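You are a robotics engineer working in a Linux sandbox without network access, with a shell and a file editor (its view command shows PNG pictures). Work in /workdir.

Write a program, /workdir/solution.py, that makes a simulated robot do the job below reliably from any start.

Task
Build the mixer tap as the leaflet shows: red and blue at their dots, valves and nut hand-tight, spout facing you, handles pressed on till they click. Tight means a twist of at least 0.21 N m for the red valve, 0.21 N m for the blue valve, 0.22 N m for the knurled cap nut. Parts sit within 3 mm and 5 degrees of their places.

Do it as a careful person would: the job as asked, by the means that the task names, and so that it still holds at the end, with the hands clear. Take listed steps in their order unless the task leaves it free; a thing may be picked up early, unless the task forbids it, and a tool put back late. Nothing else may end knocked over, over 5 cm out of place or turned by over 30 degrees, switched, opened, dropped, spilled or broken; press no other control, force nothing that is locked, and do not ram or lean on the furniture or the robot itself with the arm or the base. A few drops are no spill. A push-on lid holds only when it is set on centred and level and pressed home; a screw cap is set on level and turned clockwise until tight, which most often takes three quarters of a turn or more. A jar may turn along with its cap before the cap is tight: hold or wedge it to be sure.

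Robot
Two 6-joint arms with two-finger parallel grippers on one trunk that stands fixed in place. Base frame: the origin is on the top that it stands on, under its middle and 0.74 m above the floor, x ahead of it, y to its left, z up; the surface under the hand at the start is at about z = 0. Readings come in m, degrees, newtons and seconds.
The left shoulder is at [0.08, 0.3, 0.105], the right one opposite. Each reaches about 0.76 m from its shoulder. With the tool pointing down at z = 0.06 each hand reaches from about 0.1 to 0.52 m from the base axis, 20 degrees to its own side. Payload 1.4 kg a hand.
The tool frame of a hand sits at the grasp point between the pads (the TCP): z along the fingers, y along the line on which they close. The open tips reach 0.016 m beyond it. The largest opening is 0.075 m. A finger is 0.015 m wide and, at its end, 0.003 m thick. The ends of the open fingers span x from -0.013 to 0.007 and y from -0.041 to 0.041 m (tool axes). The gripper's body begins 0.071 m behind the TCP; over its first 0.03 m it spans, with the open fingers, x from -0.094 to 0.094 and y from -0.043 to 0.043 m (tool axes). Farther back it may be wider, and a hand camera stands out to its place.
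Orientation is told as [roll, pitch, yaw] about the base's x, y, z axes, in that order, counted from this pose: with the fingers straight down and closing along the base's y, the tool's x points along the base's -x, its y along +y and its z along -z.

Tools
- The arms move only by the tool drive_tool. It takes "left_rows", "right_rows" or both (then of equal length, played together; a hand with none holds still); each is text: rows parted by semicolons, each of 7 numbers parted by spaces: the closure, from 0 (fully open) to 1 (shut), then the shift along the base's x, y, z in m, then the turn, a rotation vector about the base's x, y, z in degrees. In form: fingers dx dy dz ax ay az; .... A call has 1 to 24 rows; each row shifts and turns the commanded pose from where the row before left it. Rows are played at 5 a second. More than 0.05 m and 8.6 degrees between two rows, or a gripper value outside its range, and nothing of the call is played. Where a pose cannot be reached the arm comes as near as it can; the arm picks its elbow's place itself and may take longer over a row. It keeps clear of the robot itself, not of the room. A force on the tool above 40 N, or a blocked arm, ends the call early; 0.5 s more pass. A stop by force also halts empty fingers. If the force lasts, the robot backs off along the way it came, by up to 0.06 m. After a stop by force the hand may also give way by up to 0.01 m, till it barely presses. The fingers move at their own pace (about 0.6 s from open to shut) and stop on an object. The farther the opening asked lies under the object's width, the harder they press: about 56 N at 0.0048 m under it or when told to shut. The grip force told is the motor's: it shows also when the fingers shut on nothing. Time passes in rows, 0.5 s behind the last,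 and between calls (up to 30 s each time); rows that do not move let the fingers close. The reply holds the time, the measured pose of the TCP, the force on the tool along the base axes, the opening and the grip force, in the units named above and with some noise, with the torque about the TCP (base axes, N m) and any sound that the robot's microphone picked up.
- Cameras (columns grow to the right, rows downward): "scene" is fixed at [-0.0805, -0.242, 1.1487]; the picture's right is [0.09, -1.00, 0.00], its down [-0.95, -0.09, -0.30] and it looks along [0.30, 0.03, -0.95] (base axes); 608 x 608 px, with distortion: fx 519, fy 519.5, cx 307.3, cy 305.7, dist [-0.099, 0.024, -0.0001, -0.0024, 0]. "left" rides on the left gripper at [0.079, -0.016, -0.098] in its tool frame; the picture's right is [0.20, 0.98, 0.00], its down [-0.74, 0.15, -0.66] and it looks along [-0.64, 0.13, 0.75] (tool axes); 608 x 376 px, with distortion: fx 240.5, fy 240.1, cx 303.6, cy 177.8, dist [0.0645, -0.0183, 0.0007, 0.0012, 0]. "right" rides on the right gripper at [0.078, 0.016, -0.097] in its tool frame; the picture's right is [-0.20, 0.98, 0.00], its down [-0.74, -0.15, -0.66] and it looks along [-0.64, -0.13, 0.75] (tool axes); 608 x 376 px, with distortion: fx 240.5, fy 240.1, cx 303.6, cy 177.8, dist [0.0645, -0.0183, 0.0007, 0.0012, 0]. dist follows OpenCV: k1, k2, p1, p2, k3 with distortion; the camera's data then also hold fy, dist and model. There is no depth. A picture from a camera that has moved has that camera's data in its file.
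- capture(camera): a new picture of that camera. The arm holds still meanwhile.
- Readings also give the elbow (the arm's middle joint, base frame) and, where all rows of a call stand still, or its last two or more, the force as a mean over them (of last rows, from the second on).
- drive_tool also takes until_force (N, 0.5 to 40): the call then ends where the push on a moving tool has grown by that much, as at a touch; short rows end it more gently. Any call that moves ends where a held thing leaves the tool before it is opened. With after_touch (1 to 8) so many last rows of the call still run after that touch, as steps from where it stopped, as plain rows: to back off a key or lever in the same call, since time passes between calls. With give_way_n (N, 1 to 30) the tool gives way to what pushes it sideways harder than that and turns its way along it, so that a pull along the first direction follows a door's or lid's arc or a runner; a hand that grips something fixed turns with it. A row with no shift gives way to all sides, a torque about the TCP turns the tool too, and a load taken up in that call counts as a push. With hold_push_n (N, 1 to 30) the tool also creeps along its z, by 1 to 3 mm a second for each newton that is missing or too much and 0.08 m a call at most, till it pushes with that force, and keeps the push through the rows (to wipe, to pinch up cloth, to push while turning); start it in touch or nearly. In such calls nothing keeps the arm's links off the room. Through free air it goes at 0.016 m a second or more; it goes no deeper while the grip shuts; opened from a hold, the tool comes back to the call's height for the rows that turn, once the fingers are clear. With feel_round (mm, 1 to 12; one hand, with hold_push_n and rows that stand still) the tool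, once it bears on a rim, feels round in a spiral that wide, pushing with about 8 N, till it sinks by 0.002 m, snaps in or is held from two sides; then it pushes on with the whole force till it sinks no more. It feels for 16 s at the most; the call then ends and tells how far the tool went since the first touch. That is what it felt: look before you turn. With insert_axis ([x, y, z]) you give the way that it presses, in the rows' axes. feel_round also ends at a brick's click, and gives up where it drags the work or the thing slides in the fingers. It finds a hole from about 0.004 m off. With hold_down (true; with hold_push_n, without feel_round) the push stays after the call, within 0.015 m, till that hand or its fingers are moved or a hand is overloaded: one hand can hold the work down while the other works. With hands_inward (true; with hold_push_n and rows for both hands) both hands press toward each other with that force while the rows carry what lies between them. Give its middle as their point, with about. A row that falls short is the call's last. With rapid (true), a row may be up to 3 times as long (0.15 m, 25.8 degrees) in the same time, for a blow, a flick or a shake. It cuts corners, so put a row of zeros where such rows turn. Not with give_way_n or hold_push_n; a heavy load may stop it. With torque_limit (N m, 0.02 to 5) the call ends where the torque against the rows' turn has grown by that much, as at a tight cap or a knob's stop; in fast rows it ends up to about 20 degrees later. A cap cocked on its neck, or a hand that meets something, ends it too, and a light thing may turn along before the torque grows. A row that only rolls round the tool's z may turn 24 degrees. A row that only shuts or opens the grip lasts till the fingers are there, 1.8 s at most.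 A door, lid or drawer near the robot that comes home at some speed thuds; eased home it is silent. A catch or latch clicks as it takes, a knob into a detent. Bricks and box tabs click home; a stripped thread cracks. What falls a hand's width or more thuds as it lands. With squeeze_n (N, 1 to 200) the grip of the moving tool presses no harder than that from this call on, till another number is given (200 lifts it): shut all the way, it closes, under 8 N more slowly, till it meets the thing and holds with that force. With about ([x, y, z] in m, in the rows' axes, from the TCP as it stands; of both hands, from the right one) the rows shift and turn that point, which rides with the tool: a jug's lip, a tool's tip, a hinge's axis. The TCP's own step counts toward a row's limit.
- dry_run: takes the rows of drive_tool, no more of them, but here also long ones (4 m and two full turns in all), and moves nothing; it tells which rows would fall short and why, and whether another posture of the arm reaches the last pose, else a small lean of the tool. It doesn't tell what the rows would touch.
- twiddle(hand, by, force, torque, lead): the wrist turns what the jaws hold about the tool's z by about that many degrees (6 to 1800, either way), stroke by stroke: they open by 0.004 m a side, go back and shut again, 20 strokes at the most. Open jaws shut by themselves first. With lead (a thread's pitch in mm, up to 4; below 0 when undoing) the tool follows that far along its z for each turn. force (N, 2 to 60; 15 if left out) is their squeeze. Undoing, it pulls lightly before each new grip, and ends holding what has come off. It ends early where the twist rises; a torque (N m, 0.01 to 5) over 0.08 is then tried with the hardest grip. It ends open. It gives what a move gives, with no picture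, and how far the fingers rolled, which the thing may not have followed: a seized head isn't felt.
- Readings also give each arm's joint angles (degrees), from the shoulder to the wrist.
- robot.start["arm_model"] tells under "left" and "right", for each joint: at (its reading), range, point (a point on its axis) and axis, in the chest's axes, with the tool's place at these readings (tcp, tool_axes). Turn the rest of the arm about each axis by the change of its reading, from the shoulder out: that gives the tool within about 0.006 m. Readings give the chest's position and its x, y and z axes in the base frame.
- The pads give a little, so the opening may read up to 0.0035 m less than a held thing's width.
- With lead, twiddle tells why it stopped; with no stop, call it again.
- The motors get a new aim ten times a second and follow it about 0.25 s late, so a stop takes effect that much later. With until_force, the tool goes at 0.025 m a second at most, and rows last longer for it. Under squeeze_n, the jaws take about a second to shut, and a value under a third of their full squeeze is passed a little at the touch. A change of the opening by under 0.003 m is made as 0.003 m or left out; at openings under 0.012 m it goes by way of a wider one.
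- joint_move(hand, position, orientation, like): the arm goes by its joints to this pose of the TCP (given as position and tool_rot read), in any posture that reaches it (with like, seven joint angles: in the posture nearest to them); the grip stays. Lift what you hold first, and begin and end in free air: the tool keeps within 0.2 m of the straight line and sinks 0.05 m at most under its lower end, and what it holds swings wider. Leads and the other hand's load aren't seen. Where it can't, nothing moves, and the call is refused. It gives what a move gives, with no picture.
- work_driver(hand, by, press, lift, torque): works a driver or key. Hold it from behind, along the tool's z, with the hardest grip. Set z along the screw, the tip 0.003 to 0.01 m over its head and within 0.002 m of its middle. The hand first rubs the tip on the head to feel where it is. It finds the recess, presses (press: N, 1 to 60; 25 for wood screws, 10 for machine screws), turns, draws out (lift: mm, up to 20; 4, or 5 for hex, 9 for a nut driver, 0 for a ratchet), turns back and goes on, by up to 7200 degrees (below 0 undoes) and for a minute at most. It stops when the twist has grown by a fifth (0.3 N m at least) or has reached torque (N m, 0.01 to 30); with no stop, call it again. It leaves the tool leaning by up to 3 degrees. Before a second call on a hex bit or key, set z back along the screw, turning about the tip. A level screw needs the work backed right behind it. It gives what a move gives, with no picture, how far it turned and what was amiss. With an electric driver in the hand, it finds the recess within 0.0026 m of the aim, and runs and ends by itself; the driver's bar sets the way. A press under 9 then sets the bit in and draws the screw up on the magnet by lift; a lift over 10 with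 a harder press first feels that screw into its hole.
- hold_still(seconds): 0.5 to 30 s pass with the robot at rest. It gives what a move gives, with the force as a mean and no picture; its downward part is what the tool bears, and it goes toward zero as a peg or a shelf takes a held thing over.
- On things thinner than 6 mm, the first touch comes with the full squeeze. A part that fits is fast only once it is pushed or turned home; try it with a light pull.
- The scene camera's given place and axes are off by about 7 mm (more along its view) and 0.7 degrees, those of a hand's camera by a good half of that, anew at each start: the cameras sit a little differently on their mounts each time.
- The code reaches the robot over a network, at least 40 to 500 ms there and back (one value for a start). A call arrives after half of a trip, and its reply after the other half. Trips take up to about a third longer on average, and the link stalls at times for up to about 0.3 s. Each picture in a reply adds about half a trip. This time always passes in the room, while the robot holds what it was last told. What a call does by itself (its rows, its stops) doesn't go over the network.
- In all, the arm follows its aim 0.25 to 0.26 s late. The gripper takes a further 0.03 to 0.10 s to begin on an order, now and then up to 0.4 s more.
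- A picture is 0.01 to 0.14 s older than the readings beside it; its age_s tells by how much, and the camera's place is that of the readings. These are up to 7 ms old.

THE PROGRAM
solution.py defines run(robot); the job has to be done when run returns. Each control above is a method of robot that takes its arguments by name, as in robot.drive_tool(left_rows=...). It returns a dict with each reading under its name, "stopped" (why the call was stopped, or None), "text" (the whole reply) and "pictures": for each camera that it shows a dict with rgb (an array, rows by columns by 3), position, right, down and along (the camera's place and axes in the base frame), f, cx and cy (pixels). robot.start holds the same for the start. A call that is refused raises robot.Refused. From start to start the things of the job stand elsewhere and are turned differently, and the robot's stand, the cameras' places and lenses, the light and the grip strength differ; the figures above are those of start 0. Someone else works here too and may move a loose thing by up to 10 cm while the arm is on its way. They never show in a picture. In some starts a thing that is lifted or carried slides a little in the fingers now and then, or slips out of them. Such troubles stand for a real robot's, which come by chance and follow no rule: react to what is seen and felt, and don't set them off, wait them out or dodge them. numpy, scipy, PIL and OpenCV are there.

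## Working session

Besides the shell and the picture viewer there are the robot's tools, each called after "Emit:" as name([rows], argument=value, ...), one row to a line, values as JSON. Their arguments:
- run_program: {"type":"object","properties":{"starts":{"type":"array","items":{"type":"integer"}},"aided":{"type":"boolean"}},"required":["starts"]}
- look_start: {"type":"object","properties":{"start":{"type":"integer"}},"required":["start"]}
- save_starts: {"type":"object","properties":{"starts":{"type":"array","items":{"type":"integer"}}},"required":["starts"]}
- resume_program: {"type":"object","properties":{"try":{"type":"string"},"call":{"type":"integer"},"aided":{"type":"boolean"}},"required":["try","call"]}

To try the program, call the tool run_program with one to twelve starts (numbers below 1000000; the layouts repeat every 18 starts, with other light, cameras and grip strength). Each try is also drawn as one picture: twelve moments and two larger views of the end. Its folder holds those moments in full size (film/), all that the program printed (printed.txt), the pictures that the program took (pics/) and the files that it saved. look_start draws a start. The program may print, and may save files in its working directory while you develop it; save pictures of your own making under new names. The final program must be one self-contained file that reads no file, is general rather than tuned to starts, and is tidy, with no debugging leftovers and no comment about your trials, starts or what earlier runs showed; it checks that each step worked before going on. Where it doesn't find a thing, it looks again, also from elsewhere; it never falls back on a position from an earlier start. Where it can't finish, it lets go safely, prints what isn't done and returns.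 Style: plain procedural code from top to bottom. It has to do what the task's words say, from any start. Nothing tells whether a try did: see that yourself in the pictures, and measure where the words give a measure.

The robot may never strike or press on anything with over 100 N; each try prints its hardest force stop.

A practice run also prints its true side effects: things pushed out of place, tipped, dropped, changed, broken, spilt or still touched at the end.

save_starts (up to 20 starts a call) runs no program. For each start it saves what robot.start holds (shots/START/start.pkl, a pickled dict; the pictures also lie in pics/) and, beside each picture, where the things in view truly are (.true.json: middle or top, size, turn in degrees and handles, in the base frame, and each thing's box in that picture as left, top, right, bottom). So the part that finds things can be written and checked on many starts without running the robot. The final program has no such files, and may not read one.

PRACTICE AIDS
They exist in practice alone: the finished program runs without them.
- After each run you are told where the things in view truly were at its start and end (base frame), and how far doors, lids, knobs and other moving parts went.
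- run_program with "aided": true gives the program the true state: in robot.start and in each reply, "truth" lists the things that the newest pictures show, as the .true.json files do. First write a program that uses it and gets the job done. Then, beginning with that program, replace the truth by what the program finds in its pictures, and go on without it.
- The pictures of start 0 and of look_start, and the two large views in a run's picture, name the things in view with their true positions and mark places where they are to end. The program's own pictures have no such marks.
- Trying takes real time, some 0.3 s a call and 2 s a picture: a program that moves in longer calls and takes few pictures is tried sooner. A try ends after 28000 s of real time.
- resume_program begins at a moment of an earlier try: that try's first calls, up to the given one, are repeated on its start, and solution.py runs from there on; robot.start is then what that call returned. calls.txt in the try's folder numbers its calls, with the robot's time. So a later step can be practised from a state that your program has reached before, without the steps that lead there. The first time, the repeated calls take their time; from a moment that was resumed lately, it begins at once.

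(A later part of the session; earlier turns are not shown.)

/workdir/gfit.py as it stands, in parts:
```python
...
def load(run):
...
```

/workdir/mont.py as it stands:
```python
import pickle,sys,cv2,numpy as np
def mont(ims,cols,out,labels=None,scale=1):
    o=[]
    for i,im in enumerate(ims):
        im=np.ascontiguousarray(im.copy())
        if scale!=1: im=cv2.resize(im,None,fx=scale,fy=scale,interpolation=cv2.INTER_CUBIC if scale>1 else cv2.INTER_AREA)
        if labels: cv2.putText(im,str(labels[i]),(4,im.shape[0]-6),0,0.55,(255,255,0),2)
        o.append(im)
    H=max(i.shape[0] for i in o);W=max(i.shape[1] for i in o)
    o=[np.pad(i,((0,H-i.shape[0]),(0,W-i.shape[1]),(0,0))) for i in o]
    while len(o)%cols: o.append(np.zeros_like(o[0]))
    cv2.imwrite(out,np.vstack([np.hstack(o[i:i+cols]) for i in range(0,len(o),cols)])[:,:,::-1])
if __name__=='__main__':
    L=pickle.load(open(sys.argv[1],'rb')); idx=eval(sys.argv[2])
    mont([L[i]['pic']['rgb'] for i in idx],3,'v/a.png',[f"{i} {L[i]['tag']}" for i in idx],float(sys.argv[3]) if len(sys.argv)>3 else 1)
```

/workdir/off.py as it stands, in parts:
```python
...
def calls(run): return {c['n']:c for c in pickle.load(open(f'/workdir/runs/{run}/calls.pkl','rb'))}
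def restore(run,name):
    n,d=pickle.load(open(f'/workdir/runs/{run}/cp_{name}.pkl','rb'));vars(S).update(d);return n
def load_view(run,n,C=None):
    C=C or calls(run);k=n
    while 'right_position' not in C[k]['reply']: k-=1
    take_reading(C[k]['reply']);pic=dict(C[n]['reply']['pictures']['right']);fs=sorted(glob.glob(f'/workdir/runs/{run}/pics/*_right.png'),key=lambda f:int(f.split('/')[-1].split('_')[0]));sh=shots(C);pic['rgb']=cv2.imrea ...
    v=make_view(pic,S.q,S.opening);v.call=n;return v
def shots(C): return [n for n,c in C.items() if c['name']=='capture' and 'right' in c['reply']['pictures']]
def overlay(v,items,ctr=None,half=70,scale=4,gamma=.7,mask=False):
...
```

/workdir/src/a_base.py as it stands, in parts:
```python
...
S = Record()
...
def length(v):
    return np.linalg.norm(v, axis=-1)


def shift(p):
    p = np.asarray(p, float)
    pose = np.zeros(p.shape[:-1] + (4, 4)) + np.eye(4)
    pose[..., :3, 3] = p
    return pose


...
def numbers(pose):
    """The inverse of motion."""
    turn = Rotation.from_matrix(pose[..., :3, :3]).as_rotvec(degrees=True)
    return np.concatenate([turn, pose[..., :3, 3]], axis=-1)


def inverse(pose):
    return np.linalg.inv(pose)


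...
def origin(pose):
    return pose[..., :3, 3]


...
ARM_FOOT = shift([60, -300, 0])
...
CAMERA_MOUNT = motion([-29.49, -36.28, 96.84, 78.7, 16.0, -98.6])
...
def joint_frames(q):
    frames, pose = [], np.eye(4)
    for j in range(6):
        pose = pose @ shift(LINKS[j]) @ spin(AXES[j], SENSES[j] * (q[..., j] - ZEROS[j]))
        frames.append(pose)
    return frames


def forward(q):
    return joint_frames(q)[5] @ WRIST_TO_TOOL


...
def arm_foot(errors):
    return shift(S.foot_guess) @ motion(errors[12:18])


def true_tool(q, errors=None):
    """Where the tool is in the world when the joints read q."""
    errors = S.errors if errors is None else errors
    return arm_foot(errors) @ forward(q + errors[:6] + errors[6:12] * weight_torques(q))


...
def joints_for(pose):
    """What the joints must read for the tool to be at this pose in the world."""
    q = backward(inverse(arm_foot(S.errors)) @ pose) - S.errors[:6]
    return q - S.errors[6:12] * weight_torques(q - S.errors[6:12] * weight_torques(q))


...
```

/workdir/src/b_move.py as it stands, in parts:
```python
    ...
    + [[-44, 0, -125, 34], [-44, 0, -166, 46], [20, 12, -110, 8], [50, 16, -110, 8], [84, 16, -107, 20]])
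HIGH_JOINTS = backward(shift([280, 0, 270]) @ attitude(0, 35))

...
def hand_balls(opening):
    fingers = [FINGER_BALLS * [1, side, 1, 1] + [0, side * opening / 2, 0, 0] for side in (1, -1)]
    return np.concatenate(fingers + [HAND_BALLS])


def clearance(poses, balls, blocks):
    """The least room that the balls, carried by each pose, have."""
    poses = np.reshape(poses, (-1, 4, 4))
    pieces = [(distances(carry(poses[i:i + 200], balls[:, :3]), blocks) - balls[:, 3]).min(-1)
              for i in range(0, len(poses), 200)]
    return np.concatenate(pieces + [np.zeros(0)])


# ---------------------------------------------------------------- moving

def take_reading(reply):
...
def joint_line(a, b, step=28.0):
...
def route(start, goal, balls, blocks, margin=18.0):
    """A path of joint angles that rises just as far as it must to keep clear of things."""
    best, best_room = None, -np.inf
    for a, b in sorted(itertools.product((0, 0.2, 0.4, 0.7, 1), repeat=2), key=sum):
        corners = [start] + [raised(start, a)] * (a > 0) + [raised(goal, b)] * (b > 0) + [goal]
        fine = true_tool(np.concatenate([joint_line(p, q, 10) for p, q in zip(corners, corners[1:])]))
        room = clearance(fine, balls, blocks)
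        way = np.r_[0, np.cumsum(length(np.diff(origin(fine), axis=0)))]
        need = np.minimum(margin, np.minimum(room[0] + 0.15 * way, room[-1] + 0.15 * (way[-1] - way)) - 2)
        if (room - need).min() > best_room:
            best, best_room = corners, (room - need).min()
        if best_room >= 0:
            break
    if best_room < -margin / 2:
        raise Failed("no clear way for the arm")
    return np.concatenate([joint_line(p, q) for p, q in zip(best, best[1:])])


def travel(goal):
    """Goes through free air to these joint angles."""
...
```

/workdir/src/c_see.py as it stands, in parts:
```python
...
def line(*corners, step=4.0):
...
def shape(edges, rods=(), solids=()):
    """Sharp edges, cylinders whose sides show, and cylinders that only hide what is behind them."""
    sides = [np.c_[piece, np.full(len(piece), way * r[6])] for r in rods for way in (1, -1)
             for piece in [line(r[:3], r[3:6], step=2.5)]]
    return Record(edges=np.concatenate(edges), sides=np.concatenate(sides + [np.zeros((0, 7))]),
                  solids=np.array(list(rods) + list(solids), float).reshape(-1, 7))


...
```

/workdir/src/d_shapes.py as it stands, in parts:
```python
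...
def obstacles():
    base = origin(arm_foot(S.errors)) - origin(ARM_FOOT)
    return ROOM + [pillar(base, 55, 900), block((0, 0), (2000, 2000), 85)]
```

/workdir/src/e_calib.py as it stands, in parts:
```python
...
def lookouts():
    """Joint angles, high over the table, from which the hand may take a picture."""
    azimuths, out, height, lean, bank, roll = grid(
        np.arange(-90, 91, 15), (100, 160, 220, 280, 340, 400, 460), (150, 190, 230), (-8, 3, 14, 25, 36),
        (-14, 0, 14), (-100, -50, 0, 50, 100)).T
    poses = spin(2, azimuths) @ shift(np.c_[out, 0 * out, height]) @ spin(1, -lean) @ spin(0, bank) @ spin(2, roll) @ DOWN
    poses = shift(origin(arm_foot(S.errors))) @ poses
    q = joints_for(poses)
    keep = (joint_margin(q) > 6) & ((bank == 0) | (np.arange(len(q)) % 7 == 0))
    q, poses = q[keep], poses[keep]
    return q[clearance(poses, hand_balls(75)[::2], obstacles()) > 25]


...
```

```bash
cd /workdir && cat mk.py dev_head.py off.py t1.py; ls; ls runs
```

```text
import sys,glob,base64,zlib
def core(): return ''.join(open(f).read() for f in sorted(glob.glob('/workdir/src/*.py')))
if __name__=='__main__':
    s=core()
    if sys.argv[1]=='final':
        s='\n'.join(l for l in s.split('\n') if not l.rstrip().endswith('#D')).rstrip()+'\n'
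    else:
        st=repr(base64.b64encode(zlib.compress(open(sys.argv[2],'rb').read())).decode()) if len(sys.argv)>2 else None
        s+=open('/workdir/dev_head.py').read()+open(sys.argv[1]).read()+f'\ndef run(robot): dev_run(robot,body,{st})\n'
    compile(s,'solution.py','exec');open('/workdir/solution.py','w').write(s)
# ---- development harness
import pickle,time,traceback,os,io,base64,zlib
np.set_printoptions(precision=2,suppress=True,linewidth=220)
LOG=io.StringIO()
def note(*a):
    print('[%d]'%getattr(getattr(S,'robot',None),'count',0),*[round(float(x),2) if isinstance(x,(float,np.floating)) else x for x in a],file=LOG)
class Spy:
    def __init__(s,robot,count=0): s._r=robot;s.count=count;s.start=robot.start;s.Refused=robot.Refused;s.log=[];s.truth=robot.start.get('truth')
    def __getattr__(s,name):
        def f(**kw):
            r=getattr(s._r,name)(**kw);s.count+=1
            if r.get('truth'): s.truth=r['truth']
            l={k:v for k,v in r.items() if k!='pictures'};l['pictures']={k:{a:b for a,b in c.items() if a!='rgb'} for k,c in (r.get('pictures') or {}).items()}
            s.log.append(dict(n=s.count,name=name,kw=kw,reply=l,errors=getattr(S,'errors',None),foot=getattr(S,'foot_guess',None)));return r
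        return f
def checkpoint(name):
    d={k:v for k,v in vars(S).items() if k!='robot'}
    d['reading']={k:v for k,v in d['reading'].items() if k!='pictures'}
    pickle.dump((S.robot.count,d),open('cp_%s.pkl'%name,'wb'));note('checkpoint',name)
def dev_run(robot,body,state=None):
    t0=time.time();c0=time.process_time();count=0
    if state: count,d=pickle.loads(zlib.decompress(base64.b64decode(state)));vars(S).update(d)
    spy=Spy(robot,count);S.robot=spy
    try: body(spy)
    except Exception: e=traceback.format_exc();note(e);print(e[-900:])
    finally:
        print('calls',spy.count,'real %.0f cpu %.0f'%(time.time()-t0,time.process_time()-c0))
        pickle.dump(spy.log,open('calls.pkl','wb'));open('log.txt','w').write(LOG.getvalue())
# offline helpers: exec(open('off.py').read())
import mk,sys,json,glob
exec(compile(mk.core()+open('/workdir/dev_head.py').read(),'core','exec'))
from mont import mont
LOG=sys.stdout
def calls(run): return {c['n']:c for c in pickle.load(open(f'/workdir/runs/{run}/calls.pkl','rb'))}
def restore(run,name):
    n,d=pickle.load(open(f'/workdir/runs/{run}/cp_{name}.pkl','rb'));vars(S).update(d);return n
def load_view(run,n,C=None):
    C=C or calls(run);k=n
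    while 'right_position' not in C[k]['reply']: k-=1
    take_reading(C[k]['reply']);pic=dict(C[n]['reply']['pictures']['right']);fs=sorted(glob.glob(f'/workdir/runs/{run}/pics/*_right.png'),key=lambda f:int(f.split('/')[-1].split('_')[0]));sh=shots(C);pic['rgb']=cv2.imread(fs[len(fs)-len(sh)+sh.index(n)])[:,:,::-1]
    v=make_view(pic,S.q,S.opening);v.call=n;return v
def shots(C): return [n for n,c in C.items() if c['name']=='capture' and 'right' in c['reply']['pictures']]
def overlay(v,items,ctr=None,half=70,scale=4,gamma=.7,mask=False):
    im=((v.rgb/255.)**gamma*255).astype('uint8')
    if mask: im[v.free==0]//=2
    if ctr is None: o=np.zeros(2)
    else:
        m=np.clip(project(v,np.array(ctr,float)),-200,800).astype(int);o=m-half;im=np.pad(im,((400,600),(400,400),(0,0)))[o[1]+400:o[1]+400+2*half,o[0]+400:o[0]+400+2*half]
    im=cv2.resize(im,None,fx=scale,fy=scale,interpolation=cv2.INTER_CUBIC)
    for k,(form,pose,*scr) in enumerate(items):
        for u in (project(v,seen_outline(v,form,pose,scr[0] if scr else None)[0])-o+.5)*scale-.5: cv2.circle(im,(int(round(u[0])),int(round(u[1]))),1 if scale>1.5 else 0,[(0,255,0),(255,0,255),(0,255,255),(255,255,0)][k%4],-1)
    return im
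def body(robot):
    S.closure=0.;take_reading(robot.start)
    raise_hands()
    views=calibrate()
    checkpoint('cal')
    print(S.errors,S.foot_guess)
    # survey
    cells=np.c_[grid(np.arange(-300,281,40),np.arange(-330,331,40)),np.full(15*17,20.)]
    foot=origin(arm_foot(S.errors));r=length(cells-foot)
    cells=cells[(r>110)&(r<640)&(distances(cells,ROOM[1:])>0)&(cells[:,0]>foot[0]-20)]
    q=lookouts();seen,dist,eyes=in_sight(q,cells,views[0])
    seen&=(dist<380)&((eyes[:,2,3,None]-20)/dist>.6)
    seen&=~np.array([hidden(cells,origin(e),TAP_SOLIDS,-8) for e in eyes])
    need=np.ones(len(cells))*2;chosen=[]
    while len(chosen)<14:
        g=seen@(need**2);b=g.argmax()
        if g[b]<6: break
        chosen.append(q[b]);need=np.maximum(need-seen[b],0);seen[abs(q-q[b]).max(1)<25]=False
    note('survey',len(q),len(cells),len(chosen),(need==2).sum(),(need==1).sum())
    while chosen:
        b=np.argmin([abs(c-S.q).max() for c in chosen]);travel(chosen.pop(b));look()
    checkpoint('sur')
    travel(joints_for(shift([-60,0,160])@attitude(bearing(np.array([-60,0,0])),15)))
    note('wave')
    for d in [1]*5+[-1]*10+[1]*8:
        play([S.q,S.q+.2*d*np.array([1,1,-1,1,1,1])])
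    for k in range(3): take_reading(robot.hold_still(seconds=2))
ba.py
cam.py
dev_head.py
e1.py
errfit.py
ffit.py
ffit2.py
ffit3.py
ffit4.py
g1.py
g2.py
g3.py
g4.py
g5.py
g6.py
g7.py
g8.py
g9.py
gfit.py
kin.py
lib0.py
mk.py
mont.py
off.py
pics
runs
s1.py
s2.py
shots
solution.py
src
start0
t.py
t1.py
t2.py
truepose.py
v
002_start1
003_start16
004_start18
004_start19
005_start4
006_start4
008_start0
008_start1
008_start9
009_start1
```

View /workdir/start0/pics/000_scene.png

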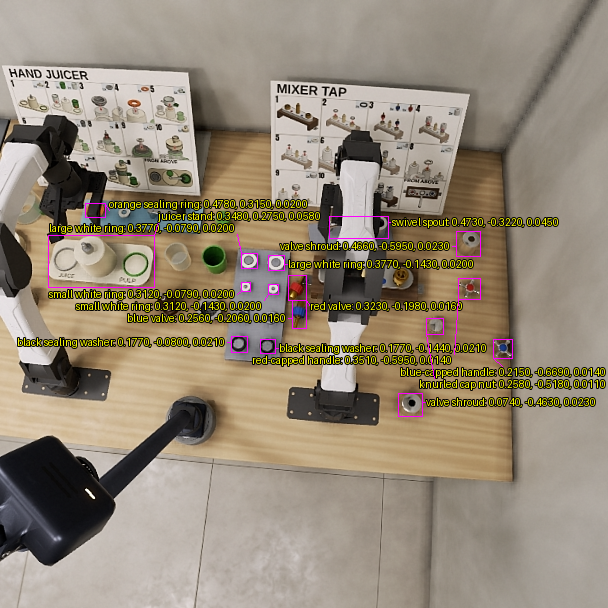

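```bash
cd /workdir && cat mont.py; ls runs/008_start1 runs/008_start1/pics | head -70; cat runs/008_start1/log.txt | tail -30; python -c "
import json;d=json.load(open('shots/1/pics/000_scene.true.json'));print(json.dumps(d)[:3000])" ; ls shots/1 shots/1/pics
```

```text
import pickle,sys,cv2,numpy as np
def mont(ims,cols,out,labels=None,scale=1):
    o=[]
    for i,im in enumerate(ims):
        im=np.ascontiguousarray(im.copy())
        if scale!=1: im=cv2.resize(im,None,fx=scale,fy=scale,interpolation=cv2.INTER_CUBIC if scale>1 else cv2.INTER_AREA)
        if labels: cv2.putText(im,str(labels[i]),(4,im.shape[0]-6),0,0.55,(255,255,0),2)
        o.append(im)
    H=max(i.shape[0] for i in o);W=max(i.shape[1] for i in o)
    o=[np.pad(i,((0,H-i.shape[0]),(0,W-i.shape[1]),(0,0))) for i in o]
    while len(o)%cols: o.append(np.zeros_like(o[0]))
    cv2.imwrite(out,np.vstack([np.hstack(o[i:i+cols]) for i in range(0,len(o),cols)])[:,:,::-1])
if __name__=='__main__':
    L=pickle.load(open(sys.argv[1],'rb')); idx=eval(sys.argv[2])
    mont([L[i]['pic']['rgb'] for i in idx],3,'v/a.png',[f"{i} {L[i]['tag']}" for i in idx],float(sys.argv[3]) if len(sys.argv)>3 else 1)
runs/008_start1:
calls.pkl
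calls.txt
cp_cal.pkl
cp_sur.pkl
film
film.png
log.txt
pics
printed.txt
sight.pkl
solution.py

runs/008_start1/pics:
000_left.json
000_left.png
000_right.json
000_right.png
000_scene.json
000_scene.png
003_right.json
003_right.png
006_right.json
006_right.png
008_right.json
008_right.png
012_right.json
012_right.png
015_right.json
015_right.png
017_right.json
017_right.png
020_right.json
020_right.png
022_right.json
022_right.png
025_right.json
025_right.png
027_right.json
027_right.png
029_right.json
029_right.png
032_right.json
032_right.png
035_right.json
035_right.png
037_right.json
037_right.png
040_right.json
040_right.png
042_right.json
042_right.png
045_right.json
045_right.png
049_right.json
049_right.png
051_right.json
051_right.png
054_right.json
054_right.png
056_right.json
056_right.png
059_right.json
059_right.png
061_right.json
061_right.png
064_right.json
064_right.png
[14] misses [4.24 6.55 0.93 3.   2.14 2.61] 
 errors [ 0.   -0.01 -2.01  5.23 -0.45 -0.37 -0.    0.05  0.35 -0.24  1.36 -0.    0.11 -0.46  0.17 34.08  1.86 -5.71 -0.19  0.01  0.15  3.24  1.28  0.67]
[16] tap 0.94 359 [0.12 0.36 0.2  0.15 0.39 0.1 ]
[16] tap 0.4 339 [  -0.01    9.04 -127.38    3.8   -62.22   -0.1 ]
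[16] misses [3.97 7.18 0.99 3.18 2.11 2.49 2.29] 
 errors [ 0.   -0.04 -1.84  5.15 -0.46 -0.4  -0.    0.05  0.32 -0.19  1.25 -0.    0.09 -0.45  0.12 33.8   1.91 -5.8  -0.17  0.    0.14  3.24  1.33  0.6 ]
[18] tap 0.95 360 [-0.27 -0.1   0.07 -0.76 -1.12  0.5 ]
[18] tap 0.3 396 [  -5.96   -2.69 -135.82   73.29  -77.43  -56.68]
[18] misses [4.12 6.64 1.03 3.38 2.46 3.42 2.51 2.47] 
 errors [ 0.    0.01 -1.8   5.17 -0.52 -0.49  0.    0.04  0.31 -0.25  0.71  0.    0.13 -0.4   0.03 33.6   2.21 -6.03 -0.28 -0.01  0.16  3.28  1.16  0.57]
[20] tap 0.77 388 [ 1.31 -0.86  0.82  1.28  1.06  1.1 ]
[20] misses [ 3.79  6.66  1.17  3.28  2.79  3.66  2.51  2.72 11.76] 
 errors [-0.   -0.01 -2.22  5.22 -0.5  -0.5  -0.    0.04  0.39 -0.3   0.72 -0.    0.11 -0.36 -0.02 33.49  2.54 -6.15 -0.23 -0.02  0.15  3.32  1.28  0.56]
[22] tap 0.93 356 [-0.13 -0.02  0.05 -0.53 -0.5   1.19]
[22] misses [ 3.65  6.55  1.36  3.31  3.27  3.76  2.84  2.5  11.39  2.6 ] 
 errors [-0.    0.01 -2.82  5.35 -0.46 -0.5  -0.    0.02  0.5  -0.4   0.78 -0.    0.14 -0.34 -0.02 33.52  2.82 -6.4  -0.22  0.01  0.15  3.28  1.3   0.63]
[24] tap 0.28 305 [ -0.57 -10.59  75.06 -66.57 -38.26  44.54]
[24] tap 0.94 398 [-0.33  0.11 -0.11 -0.52 -0.5   0.61]
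[24] misses [ 3.64  6.46  1.67  3.55  3.12  3.91  3.15  2.04 11.58  2.21  2.67] 
 errors [-0.    0.   -3.03  5.43 -0.46 -0.49  0.    0.02  0.53 -0.47  0.78  0.    0.18 -0.32 -0.   33.65  2.82 -6.68 -0.25  0.    0.15  3.3   1.23  0.6 ]
[26] tap 0.91 375 [-0.56  0.82 -0.76 -1.67 -2.97 -1.6 ]
[26] misses [ 3.94  6.47  1.81  3.6   2.75  3.78  3.11  2.36 11.52  2.47  2.84 10.76] 
 errors [-0.    0.   -3.22  5.49 -0.45 -0.54  0.    0.03  0.57 -0.55  0.87  0.    0.22 -0.33 -0.01 33.64  3.08 -6.73 -0.26 -0.03  0.15  3.37  1.23  0.6 ]
[26] mount 1.0 180 [-0.15  0.15  0.15  2.88  1.27  0.64]
[26] misses [ 3.96  6.5   1.83  3.57  2.78  3.77  3.1   2.37 11.57  2.46  2.84 10.77] 
 errors [-0.    0.   -3.22  5.49 -0.45 -0.56 -0.    0.03  0.57 -0.54  0.9  -0.    0.22 -0.33 -0.01 33.62  3.07 -6.67 -0.26 -0.05  0.17  3.42  1.17  0.67]
[26] checkpoint cal
[26] survey 3029 190 12 0 12
[51] checkpoint sur
[52] wave
{"time_s": 0.0, "things": [{"name": "black sealing washer", "centre": [0.201, 0.002, 0.021], "size": [0.034, 0.034, 0.005], "yaw": -89.0, "tilt": 0, "foot_top_z": [0.018, 0.023], "box": [221, 283, 238, 300]}, {"name": "valve shroud", "centre": [0.447, -0.485, 0.023], "size": [0.046, 0.046, 0.046], "yaw": -67.0, "tilt": 0, "foot_top_z": [0.0, 0.047], "box": [480, 331, 509, 357]}, {"name": "small white ring", "centre": [0.336, 0.005, 0.02], "size": [0.022, 0.022, 0.004], "yaw": -89.0, "tilt": 0, "foot_top_z": [0.018, 0.022], "box": [265, 236, 275, 247]}, {"name": "large white ring", "centre": [0.401, 0.007, 0.02], "size": [0.038, 0.036, 0.004], "yaw": -89.0, "tilt": 0, "foot_top_z": [0.018, 0.022], "box": [280, 210, 298, 227]}, {"name": "black sealing washer", "centre": [0.203, -0.062, 0.021], "size": [0.034, 0.034, 0.005], "yaw": -89.0, "tilt": 0, "foot_top_z": [0.018, 0.023], "box":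 [245, 301, 262, 318]}, {"name": "valve shroud", "centre": [0.113, -0.45, 0.023], "size": [0.046, 0.046, 0.046], "yaw": 116.0, "tilt": 0, "foot_top_z": [0.0, 0.047], "box": [369, 457, 396, 482]}, {"name": "small white ring", "centre": [0.338, -0.059, 0.02], "size": [0.022, 0.022, 0.004], "yaw": -89.0, "tilt": 0, "foot_top_z": [0.018, 0.022], "box": [289, 254, 300, 264]}, {"name": "large white ring", "centre": [0.403, -0.057, 0.02], "size": [0.038, 0.036, 0.004], "yaw": -89.0, "tilt": 0, "foot_top_z": [0.018, 0.022], "box": [304, 227, 323, 244]}, {"name": "swivel spout", "centre": [0.442, -0.274, 0.023], "size": [0.036, 0.145, 0.073], "yaw": 69.0, "tilt": 90, "foot_top_z": [-0.001, 0.047], "box": [375, 250, 436, 315]}, {"name": "red valve", "centre": [0.15, -0.027, 0.016], "size": [0.031, 0.031, 0.062], "yaw": -147.0, "tilt": 90, "foot_top_z": [0.0, 0.031], "box": [216, 305, 232, 336]}, {"name": "red-capped handle", "centre": [0.234, -0.242, 0.014], "size": [0.05, 0.05, 0.028], "yaw": -84.0, "tilt": 0, "foot_top_z": [0.0, 0.028], "box": [323, 344, 339, 364]}, {"name": "blue valve", "centre": [0.178, -0.112, 0.016], "size": [0.031, 0.031, 0.062], "yaw": -88.0, "tilt": 90, "foot_top_z": [0.0, 0.031], "box": [252, 325, 280, 347]}, {"name": "blue-capped handle", "centre": [0.351, -0.475, 0.014], "size": [0.05, 0.05, 0.028], "yaw": -10.0, "tilt": 0, "foot_top_z": [0.0, 0.028], "box": [454, 368, 475, 390]}, {"name": "knurled cap nut", "centre": [0.227, -0.439, 0.011], "size": [0.036, 0.036, 0.022], "yaw": 75.0, "tilt": 0, "foot_top_z": [0.0, 0.022], "box": [402, 409, 421, 427]}, {"name": "juicer stand", "centre": [0.348, 0.375, 0.058], "size": [0.25, 0.104, 0.116], "yaw": -90.0, "tilt": 0, "foot_top_z": [0.0, 0.116], "box": [93, 100, 197, 188]}, {"name": "white thrust washer",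 "centre": [0.478, 0.34, 0.02], "size": [0.028, 0.028, 0.004], "yaw": -90.0, "tilt": 0, "foot_top_z": [0.018, 0.023], "box": [188, 103, 196, 111]}]}
shots/1:
pics
start.pkl

shots/1/pics:
000_left.json
000_left.png
000_left.true.json
000_right.json
000_right.png
000_right.true.json
000_scene.json
000_scene.png
000_scene.true.json
```

```bash
cd /workdir && cat > t.py <<'E'
exec(open('off.py').read())
run='008_start1';restore(run,'sur');C=calls(run);sh=shots(C)
vs=[load_view(run,n,C) for n in sh]
mont([v.rgb[:270] for v in vs[12:]],3,'v/a.png',[v.call for v in vs[12:]])
E
python t.py
```

```text
(no output)
```

View /workdir/v/a.png

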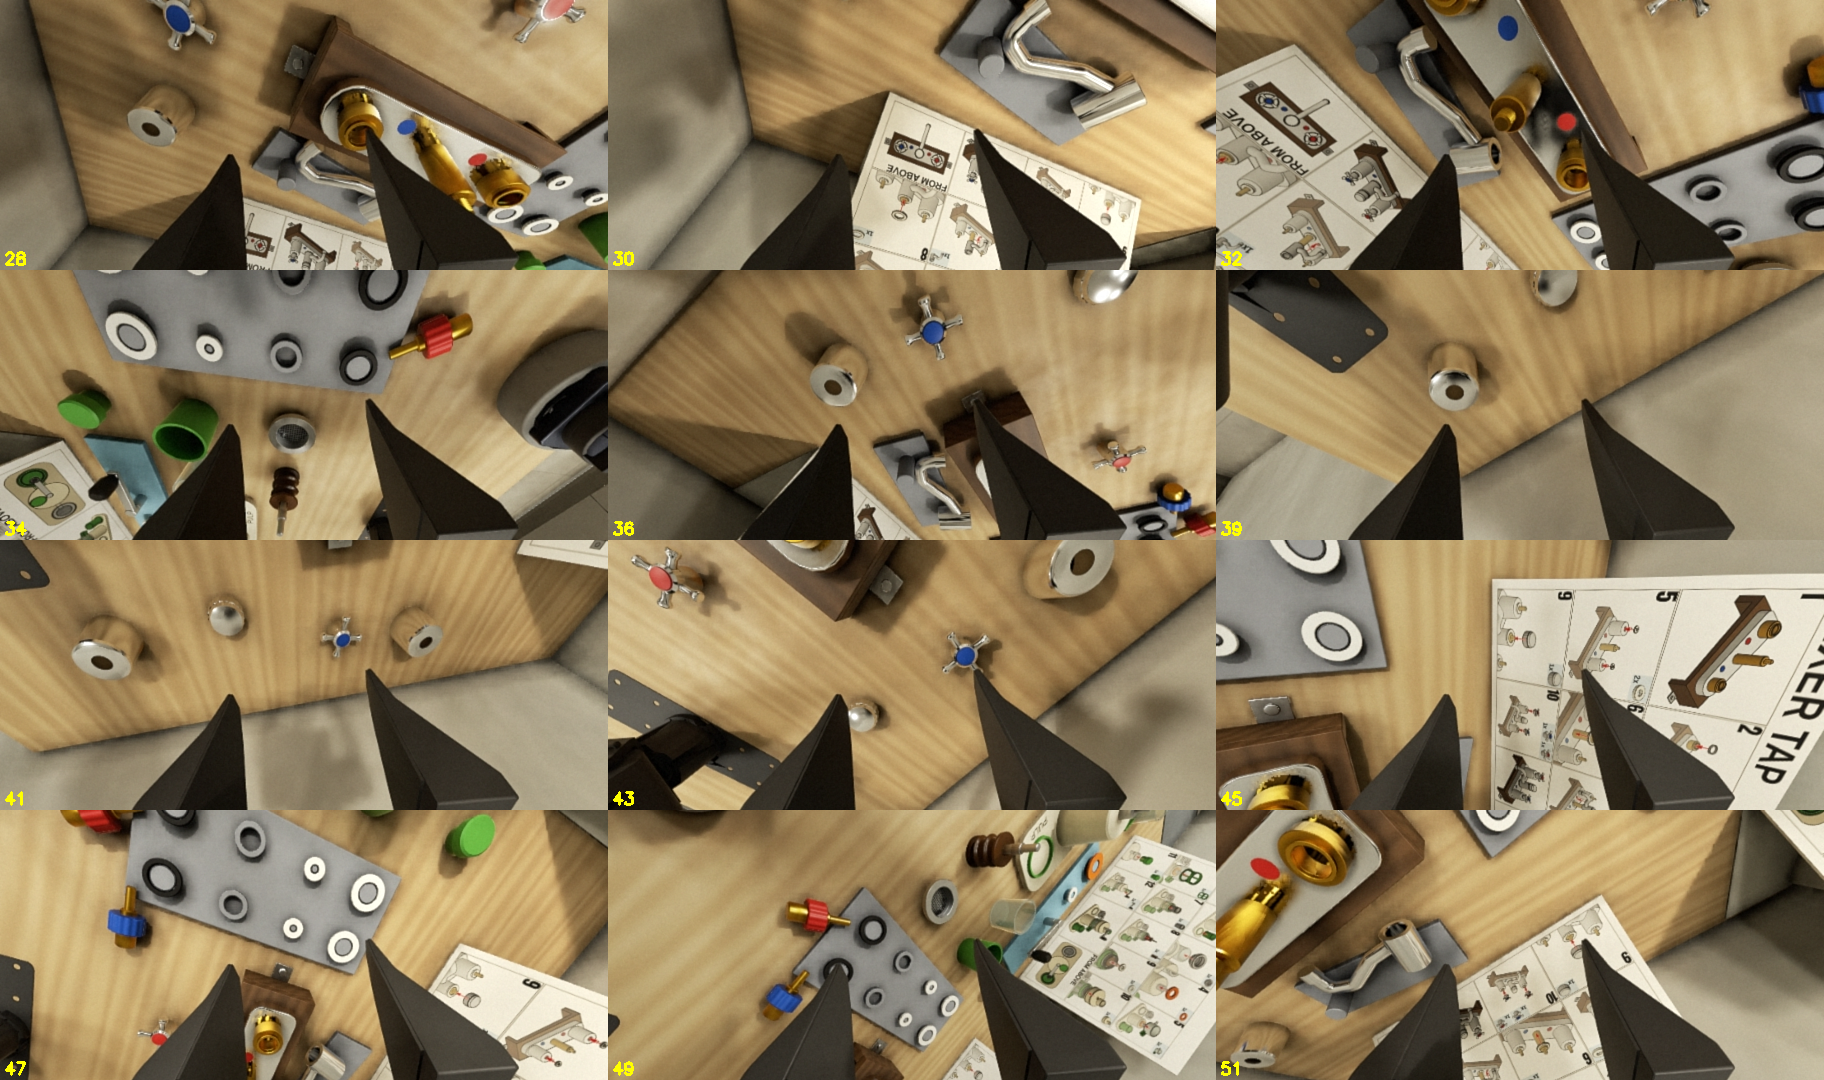

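```bash
cd /workdir && cat > t.py <<'E'
exec(open('off.py').read())
for run in ('008_start1','008_start0'):
  restore(run,'sur');C=calls(run);sh=shots(C)
  for n in sh[:13]:
    take_reading(C[n-1]['reply']);p=C[n]['reply']['pictures']['right']
    E=shift(np.array(p['position'])*1e3);E[:3,:3]=np.array([p['right'],p['down'],p['along']]).T
    T=ARM_FOOT@forward(S.q)
    print(n,numbers(inverse(T@CAMERA_MOUNT)@E),p.get('age_s'),S.q)
print(p);print(C[n-1]['reply'])
E
python t.py
```

```text
3 [ 0.09  0.1  -0.02  0.06  0.11 -0.42] 0.081 [ 15.16 -20.33 101.53  81.4   90.22   1.01]
5 [ 0.    0.06 -0.08 -0.21 -0.15 -0.21] 0.086 [ -0.02  -5.51 103.06  75.64  90.27  -1.11]
7 [ 0.06  0.07  0.02  0.47 -0.18 -0.62] 0.079 [ 66.45 -41.55 126.44  79.72 127.09 -46.59]
10 [ 0.05  0.02 -0.06  0.19  0.55 -0.13] 0.073 [ 29.31 -32.65 131.08  42.16 104.04  98.88]
12 [-0.   -0.   -0.08  0.15  0.34 -0.17] 0.105 [-14.16   8.76  78.34  66.95  71.37  86.78]
14 [ 0.    0.04 -0.08  0.25  0.14 -0.15] 0.103 [-22.02 -52.63 127.49  72.04  69.53  68.58]
16 [-0.01  0.05 -0.07 -0.04  0.16 -0.01] 0.09 [-16.94 -46.55 120.77  65.81  88.51  -1.18]
18 [ 0.03 -0.   -0.01  0.71 -0.3  -0.45] 0.089 [ 11.94 -33.27 112.88  76.22  69.73 -17.26]
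20 [ 0.06  0.07 -0.06 -0.27  0.15 -0.3 ] 0.075 [ -5.8  -24.6  114.64  50.11  95.5  -42.71]
22 [ 0.03  0.01  0.    0.07 -0.16 -0.62] 0.075 [  5.22 -45.25 136.58  50.49 102.22 -83.23]
24 [ 0.05  0.05 -0.01  0.41  0.08 -0.19] 0.078 [ 20.32 -45.96 137.21  50.15 102.69 -83.29]
26 [ 0.06  0.13 -0.07  0.14  0.06 -0.59] 0.102 [ 36.95 -57.7  138.2   65.35 110.86 -68.14]
28 [ 0.02  0.04 -0.05  0.29 -0.5  -0.37] 0.08 [ -7.92   5.32  94.07  72.65  91.51 -43.76]
3 [-0.03  0.03  0.04 -0.31  0.24  1.77] 0.038 [ 14.81 -20.51 102.09  81.43  90.07  -0.08]
5 [-0.02  0.    0.03 -0.31  0.55  1.5 ] 0.042 [  3.29 -10.12 100.18  65.63  90.91  -0.65]
7 [0.01 0.01 0.01 1.44 0.31 1.38] 0.046 [-29.7  -33.58 125.32  64.23  60.96  69.11]
9 [-0.03  0.09  0.02 -0.41  0.42  1.18] 0.028 [-21.59  19.35  75.94  81.74  91.29 -44.59]
11 [ 0.02  0.07  0.01 -0.93 -0.61  0.97] 0.041 [ 25.89 -51.8  127.78  74.61 112.43 -67.6 ]
13 [ 0.04  0.02  0.06 -0.24 -0.52  1.19] 0.022 [ -6.51 -45.18 137.34  53.14 102.85 -84.29]
15 [-0.02 -0.03  0.04 -0.69 -0.03  1.59] 0.02 [-14.33 -22.74 100.37  78.08  76.09 -52.95]
17 [-0.   -0.03  0.    0.71  0.8   2.07] 0.034 [-33.89 -47.01 122.76  70.29  78.35  31.89]
19 [-0.02  0.02  0.02  0.2   0.87  2.06] 0.019 [ 10.84 -10.04 105.98  48.19  86.78  43.67]
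21 [-0.    0.03  0.08  0.64  0.08  1.16] 0.036 [-27.45   5.66  88.61  75.83  74.19  83.44]
23 [-0.01  0.02  0.04  1.47 -0.12  1.38] 0.027 [-25.82 -29.   122.42  51.6   82.75  88.72]
25 [-0.02 -0.    0.03  1.22  0.27  1.69] 0.033 [-10.66 -30.6  132.57  42.71  83.13  88.8 ]
27 [-0.01  0.07 -0.01  1.21 -0.03  1.05] 0.041 [-29.66   6.08  90.01  73.29  74.23  81.91]
{'position': array([ 0.4 , -0.34,  0.3 ]), 'right': array([ 0.83, -0.54,  0.17]), 'down': array([-0.56, -0.72,  0.41]), 'along': array([-0.1 , -0.43, -0.9 ]), 'f': 240.5, 'cx': 303.6, 'cy': 177.8, 'fy': 240.1, 'dist': array([ 0.06, -0.02,  0.  ,  0.  ,  0.  ]), 'model': 'radial', 'age_s': 0.041}
{'stopped': None, 'text': "t: 45.3\nleft_position: [0.3466, 0.3734, 0.2182]\nleft_tool_rot: [-0.4, -26.8, 15.4]\nleft_force: [-0.4, -0.1, -0.2]\nleft_mean force: [0.22, -0.09, 0.06]\nleft_moment: [0.03, -0.01, -0.02]\nleft_opening: 0.0749\nleft_gripper_force: 0.1\nleft_joint angles: [-14.5, -6.6, 0.0, 90.7, 69.2, 90.1, 0.9]\nleft_elbow: [0.05, 0.297, 0.367]\nright_position: [0.3923, -0.389, 0.1817]\nright_tool_rot: [13.1, 13.8, -108.5]\nright_force: [-0.7, 0.2, -0.4]\nright_mean force: [-0.66, 0.65, -1.49]\nright_moment: [0.04, -0.02, -0.01]\nright_opening: 0.0749\nright_gripper_force: 0.0\nright_joint angles: [-29.6, 6.1, 0.0, 90.1, 73.2, 74.3, 81.9]\nright_elbow: [0.1021, -0.324, 0.368]\nright joints allow a turn about the tool's z of: [30.0, -210.0]\nchest position: [0.0, -0.0001, 0.105]\nchest axes: [[1.0, 0.0, 0.0], [0.0, 1.0, 0.0], [0.0, 0.0, 1.0]]", 't': 45.3, 'left_position': [0.3466, 0.3734, 0.2182], 'left_tool_rot': [-0.4, -26.8, 15.4], 'left_force': [-0.4, -0.1, -0.2], 'left_mean force': [0.22, -0.09, 0.06], 'left_moment': [0.03, -0.01, -0.02], 'left_opening': 0.0749, 'left_gripper_force': 0.1, 'left_joint angles':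 [-14.5, -6.6, 0.0, 90.7, 69.2, 90.1, 0.9], 'left_elbow': [0.05, 0.297, 0.367], 'right_position': [0.3923, -0.389, 0.1817], 'right_tool_rot': [13.1, 13.8, -108.5], 'right_force': [-0.7, 0.2, -0.4], 'right_mean force': [-0.66, 0.65, -1.49], 'right_moment': [0.04, -0.02, -0.01], 'right_opening': 0.0749, 'right_gripper_force': 0.0, 'right_joint angles': [-29.6, 6.1, 0.0, 90.1, 73.2, 74.3, 81.9], 'right_elbow': [0.1021, -0.324, 0.368], "right joints allow a turn about the tool's z of": [30.0, -210.0], 'chest position': [0.0, -0.0001, 0.105], 'chest axes': [[1.0, 0.0, 0.0], [0.0, 1.0, 0.0], [0.0, 0.0, 1.0]], 'truth': [{'name': 'black sealing washer', 'centre': [0.177, -0.08, 0.021], 'size': [0.034, 0.034, 0.005], 'yaw': -90.0, 'tilt': 0, 'foot_top_z': [0.018, 0.023]}, {'name': 'valve shroud', 'centre': [0.466, -0.595, 0.023], 'size': [0.046, 0.046, 0.046], 'yaw': -164.0, 'tilt': 0, 'foot_top_z': [0.0, 0.047]}, {'name': 'small white ring', 'centre': [0.312, -0.079, 0.02], 'size': [0.022, 0.022, 0.004], 'yaw': -90.0, 'tilt': 0, 'foot_top_z': [0.018, 0.022]}, {'name': 'large white ring', 'centre': [0.377, -0.079, 0.02], 'size': [0.038, 0.036, 0.004], 'yaw': -90.0, 'tilt': 0, 'foot_top_z': [0.018, 0.022]}, {'name': 'black sealing washer', 'centre': [0.177, -0.144, 0.021], 'size': [0.034, 0.034, 0.005], 'yaw': -90.0, 'tilt': 0, 'foot_top_z': [0.018, 0.023]}, {'name': 'valve shroud', 'centre': [0.074, -0.463, 0.023], 'size': [0.046, 0.046, 0.046], 'yaw': -50.0, 'tilt': 0, 'foot_top_z': [0.0, 0.047]}, {'name': 'small white ring', 'centre': [0.312, -0.143, 0.02], 'size': [0.022, 0.022, 0.004], 'yaw': -90.0, 'tilt': 0, 'foot_top_z': [0.018, 0.022]}, {'name': 'large white ring', 'centre': [0.377, -0.143, 0.02], 'size': [0.038, 0.036, 0.004], 'yaw': -90.0, 'tilt': 0, 'foot_top_z': [0.018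, 0.022]}, {'name': 'swivel spout', 'centre': [0.473, -0.322, 0.045], 'size': [0.036, 0.145, 0.073], 'yaw': -170.0, 'tilt': 2, 'foot_top_z': [0.007, 0.083]}, {'name': 'red valve', 'centre': [0.323, -0.198, 0.016], 'size': [0.031, 0.031, 0.062], 'yaw': 157.0, 'tilt': 90, 'foot_top_z': [0.0, 0.031]}, {'name': 'red-capped handle', 'centre': [0.351, -0.595, 0.014], 'size': [0.05, 0.05, 0.028], 'yaw': -111.0, 'tilt': 0, 'foot_top_z': [0.0, 0.028]}, {'name': 'blue valve', 'centre': [0.256, -0.206, 0.016], 'size': [0.031, 0.031, 0.062], 'yaw': -8.0, 'tilt': 90, 'foot_top_z': [0.0, 0.031]}, {'name': 'blue-capped handle', 'centre': [0.215, -0.669, 0.014], 'size': [0.05, 0.05, 0.028], 'yaw': 140.0, 'tilt': 0, 'foot_top_z': [0.0, 0.028]}, {'name': 'knurled cap nut', 'centre': [0.258, -0.518, 0.011], 'size': [0.036, 0.036, 0.022], 'yaw': 77.0, 'tilt': 0, 'foot_top_z': [0.0, 0.022]}, {'name': 'grey spout rest', 'centre': [0.471, -0.313, 0.023], 'size': [0.2, 0.07, 0.046], 'yaw': -80.0, 'tilt': 0, 'foot_top_z': [0.0, 0.046]}, {'name': 'juicer stand', 'centre': [0.348, 0.275, 0.058], 'size': [0.25, 0.104, 0.116], 'yaw': -90.0, 'tilt': 0, 'foot_top_z': [0.0, 0.116]}], 'pictures': {}}
```

```bash
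cd /workdir && cat > t.py <<'E'
import json,glob,numpy as np
TY={**{k:-100 for k in (9,11,12,16)},**{k:-150 for k in (3,4,7,8,10)},14:-200,**{k:-250 for k in (1,2,5,6,13)},17:-300,0:-350,15:-350}
own=('washer','shroud','white ring','spout','valve','handle','cap nut')
for s in range(18):
    T={}
    for f in glob.glob(f'shots/{s}/pics/*.true.json')+glob.glob(f'shots/{s+18}/pics/*.true.json'):
        for t in json.load(open(f))['things']: T[(t['name'],tuple(np.round(np.array(t['centre'])*100)))]=t
    tap=np.array([298 if s in(9,12) else 348,TY[s],0])
    o=[];near=[]
    for (n,_),t in sorted(T.items()):
        c=(np.array(t['centre'])*1e3-tap).round().astype(int)
        if n in('red valve','blue valve'): o.append(f"{n[0]}{c.tolist()} y{t['yaw']:.0f} t{t['tilt']}")
        elif n=='swivel spout': o.append(f"sp{c.tolist()} y{t['yaw']:.0f} t{t['tilt']}")
        elif not any(k in n for k in own) or 'thrust' in n:
            if c[1]<420 and 'rest' not in n: near.append(f"{n[:14]}{c[:2].tolist()}h{t['foot_top_z'][1]*1e3:.0f}")
    print(s,tap[:2],*o,'|',*near)
E
python t.py
```

```text
0 [ 348 -350] b[-92, 144, 16] y-8 t90 r[-25, 152, 16] y157 t90 sp[125, 28, 45] y-170 t2 |
1 [ 348 -250] b[-170, 138, 16] y-88 t90 r[-198, 223, 16] y-147 t90 sp[94, -24, 23] y69 t90 |
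2 [ 348 -250] b[-74, 152, 16] y-76 t90 r[-3, 229, 26] y138 t90 sp[111, -68, 45] y167 t2 |
3 [ 348 -150] b[81, 125, 16] y-161 t90 r[-39, 265, 41] y-91 t0 sp[100, -50, 45] y-176 t2 |
4 [ 348 -150] b[83, 125, 16] y-160 t90 r[-21, 270, 41] y-91 t0 sp[110, -94, 45] y-178 t2 |
5 [ 348 -250] b[14, 153, 16] y-20 t90 r[-35, 320, 16] y91 t90 sp[116, -89, 45] y-171 t2 |
6 [ 348 -250] b[81, 131, 16] y150 t90 r[-26, 151, 16] y-34 t90 sp[132, -55, 45] y-177 t2 |
7 [ 348 -150] b[-56, 212, 25] y-27 t90 r[-68, 296, 16] y179 t90 sp[87, -78, 45] y176 t2 |
8 [ 348 -150] b[17, 146, 16] y2 t90 r[-23, 272, 41] y-90 t0 sp[100, -65, 45] y174 t2 |
9 [ 298 -100] b[33, 159, 16] y-123 t90 r[2, 220, 25] y87 t90 sp[120, -23, 45] y177 t2 | green pusher[130, 345]h32
10 [ 348 -150] b[68, 133, 16] y-116 t90 r[-23, 272, 41] y-90 t0 sp[103, -50, 45] y174 t2 | green pulp cup[20, 348]h52
11 [ 348 -100] b[-3, 158, 15] y64 t90 r[6, 276, 25] y46 t90 sp[111, 35, 45] y-166 t2 | green pulp cup[20, 348]h52
12 [ 298 -100] b[55, 149, 16] y-172 t90 r[-23, 272, 41] y-90 t0 sp[111, -11, 45] y-176 t2 | green pusher[130, 345]h32
13 [ 348 -250] b[6, 156, 17] y158 t95 r[-23, 272, 41] y-90 t0 sp[94, -5, 45] y176 t2 |
14 [ 348 -200] b[-2, 160, 15] y94 t90 r[-60, 150, 16] y148 t90 sp[108, -10, 45] y-160 t2 |
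15 [ 348 -350] b[-93, 91, 16] y47 t90 r[-52, 211, 25] y14 t90 sp[82, -36, 45] y-170 t2 |
16 [ 348 -100] b[16, 152, 15] y44 t90 r[-23, 272, 41] y-90 t0 sp[132, 16, 45] y-179 t2 | green pulp cup[20, 348]h52
17 [ 348 -300] b[5, 196, 17] y144 t86 r[-76, 303, 41] y-87 t0 sp[114, -47, 45] y-178 t2 |
```

```bash
cd /workdir && python - <<'E'
s=open('src/b_move.py').read()
s=s.replace('''# ---------------------------------------------------------------- moving
''','''def arm_room(q, balls, blocks):
    """The least room of the elbow, the forearm and the hand's balls at each of these joint angles."""
    frames = joint_frames(np.reshape(q, (-1, 6)) + S.errors[:6])
    return np.minimum(clearance(true_tool(q), balls, blocks), clearance(arm_foot(S.errors) @ frames[2], ARM_BALLS, blocks))


# ---------------------------------------------------------------- moving
''')
s=s.replace("HIGH_JOINTS =","ARM_BALLS = np.array([[0, 0, 0, 55], [60, 0, 60, 50], [150, 0, 60, 45], [245, 0, 60, 50]])\nHIGH_JOINTS =")
s=s.replace('''        fine = true_tool(np.concatenate([joint_line(p, q, 10) for p, q in zip(corners, corners[1:])]))
        room = clearance(fine, balls, blocks)
        way = np.r_[0, np.cumsum(length(np.diff(origin(fine), axis=0)))]
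''','''        fine = np.concatenate([joint_line(p, q, 10) for p, q in zip(corners, corners[1:])])
        room = arm_room(fine, balls, blocks)
        way = np.r_[0, np.cumsum(length(np.diff(origin(forward(fine)), axis=0)))]
''')
open('src/b_move.py','w').write(s)
s=open('src/e_calib.py').read()
s=s.replace('''    q, poses = q[keep], poses[keep]
    return q[clearance(poses, hand_balls(75)[::2], obstacles()) > 25]''','''    return q[keep][arm_room(q[keep], hand_balls(75)[::2], obstacles()) > 25]''')
open('src/e_calib.py','w').write(s)
s=open('t1.py').read()
s=s[:s.index("    travel(joints_for(shift([-60,0,160])")].replace("    print(S.errors,S.foot_guess)\n","")
open('t1.py','w').write(s)
E
python mk.py t1.py; cat > t.py <<'E'
exec(open('off.py').read())
run='008_start0';restore(run,'sur');C=calls(run);sh=shots(C)
vs=[load_view(run,n,C) for n in sh]
W=shape([line((-340,-350,0),(300,-350,0)),line((-340,-350,100),(300,-350,100),step=12)])
ims=[overlay(v,[(W,np.eye(4))],scale=1)[:270] for v in vs[12:]]
mont(ims,3,'v/a.png',[v.call for v in vs[12:]])
E
python t.py
```

```text
(no output)
```

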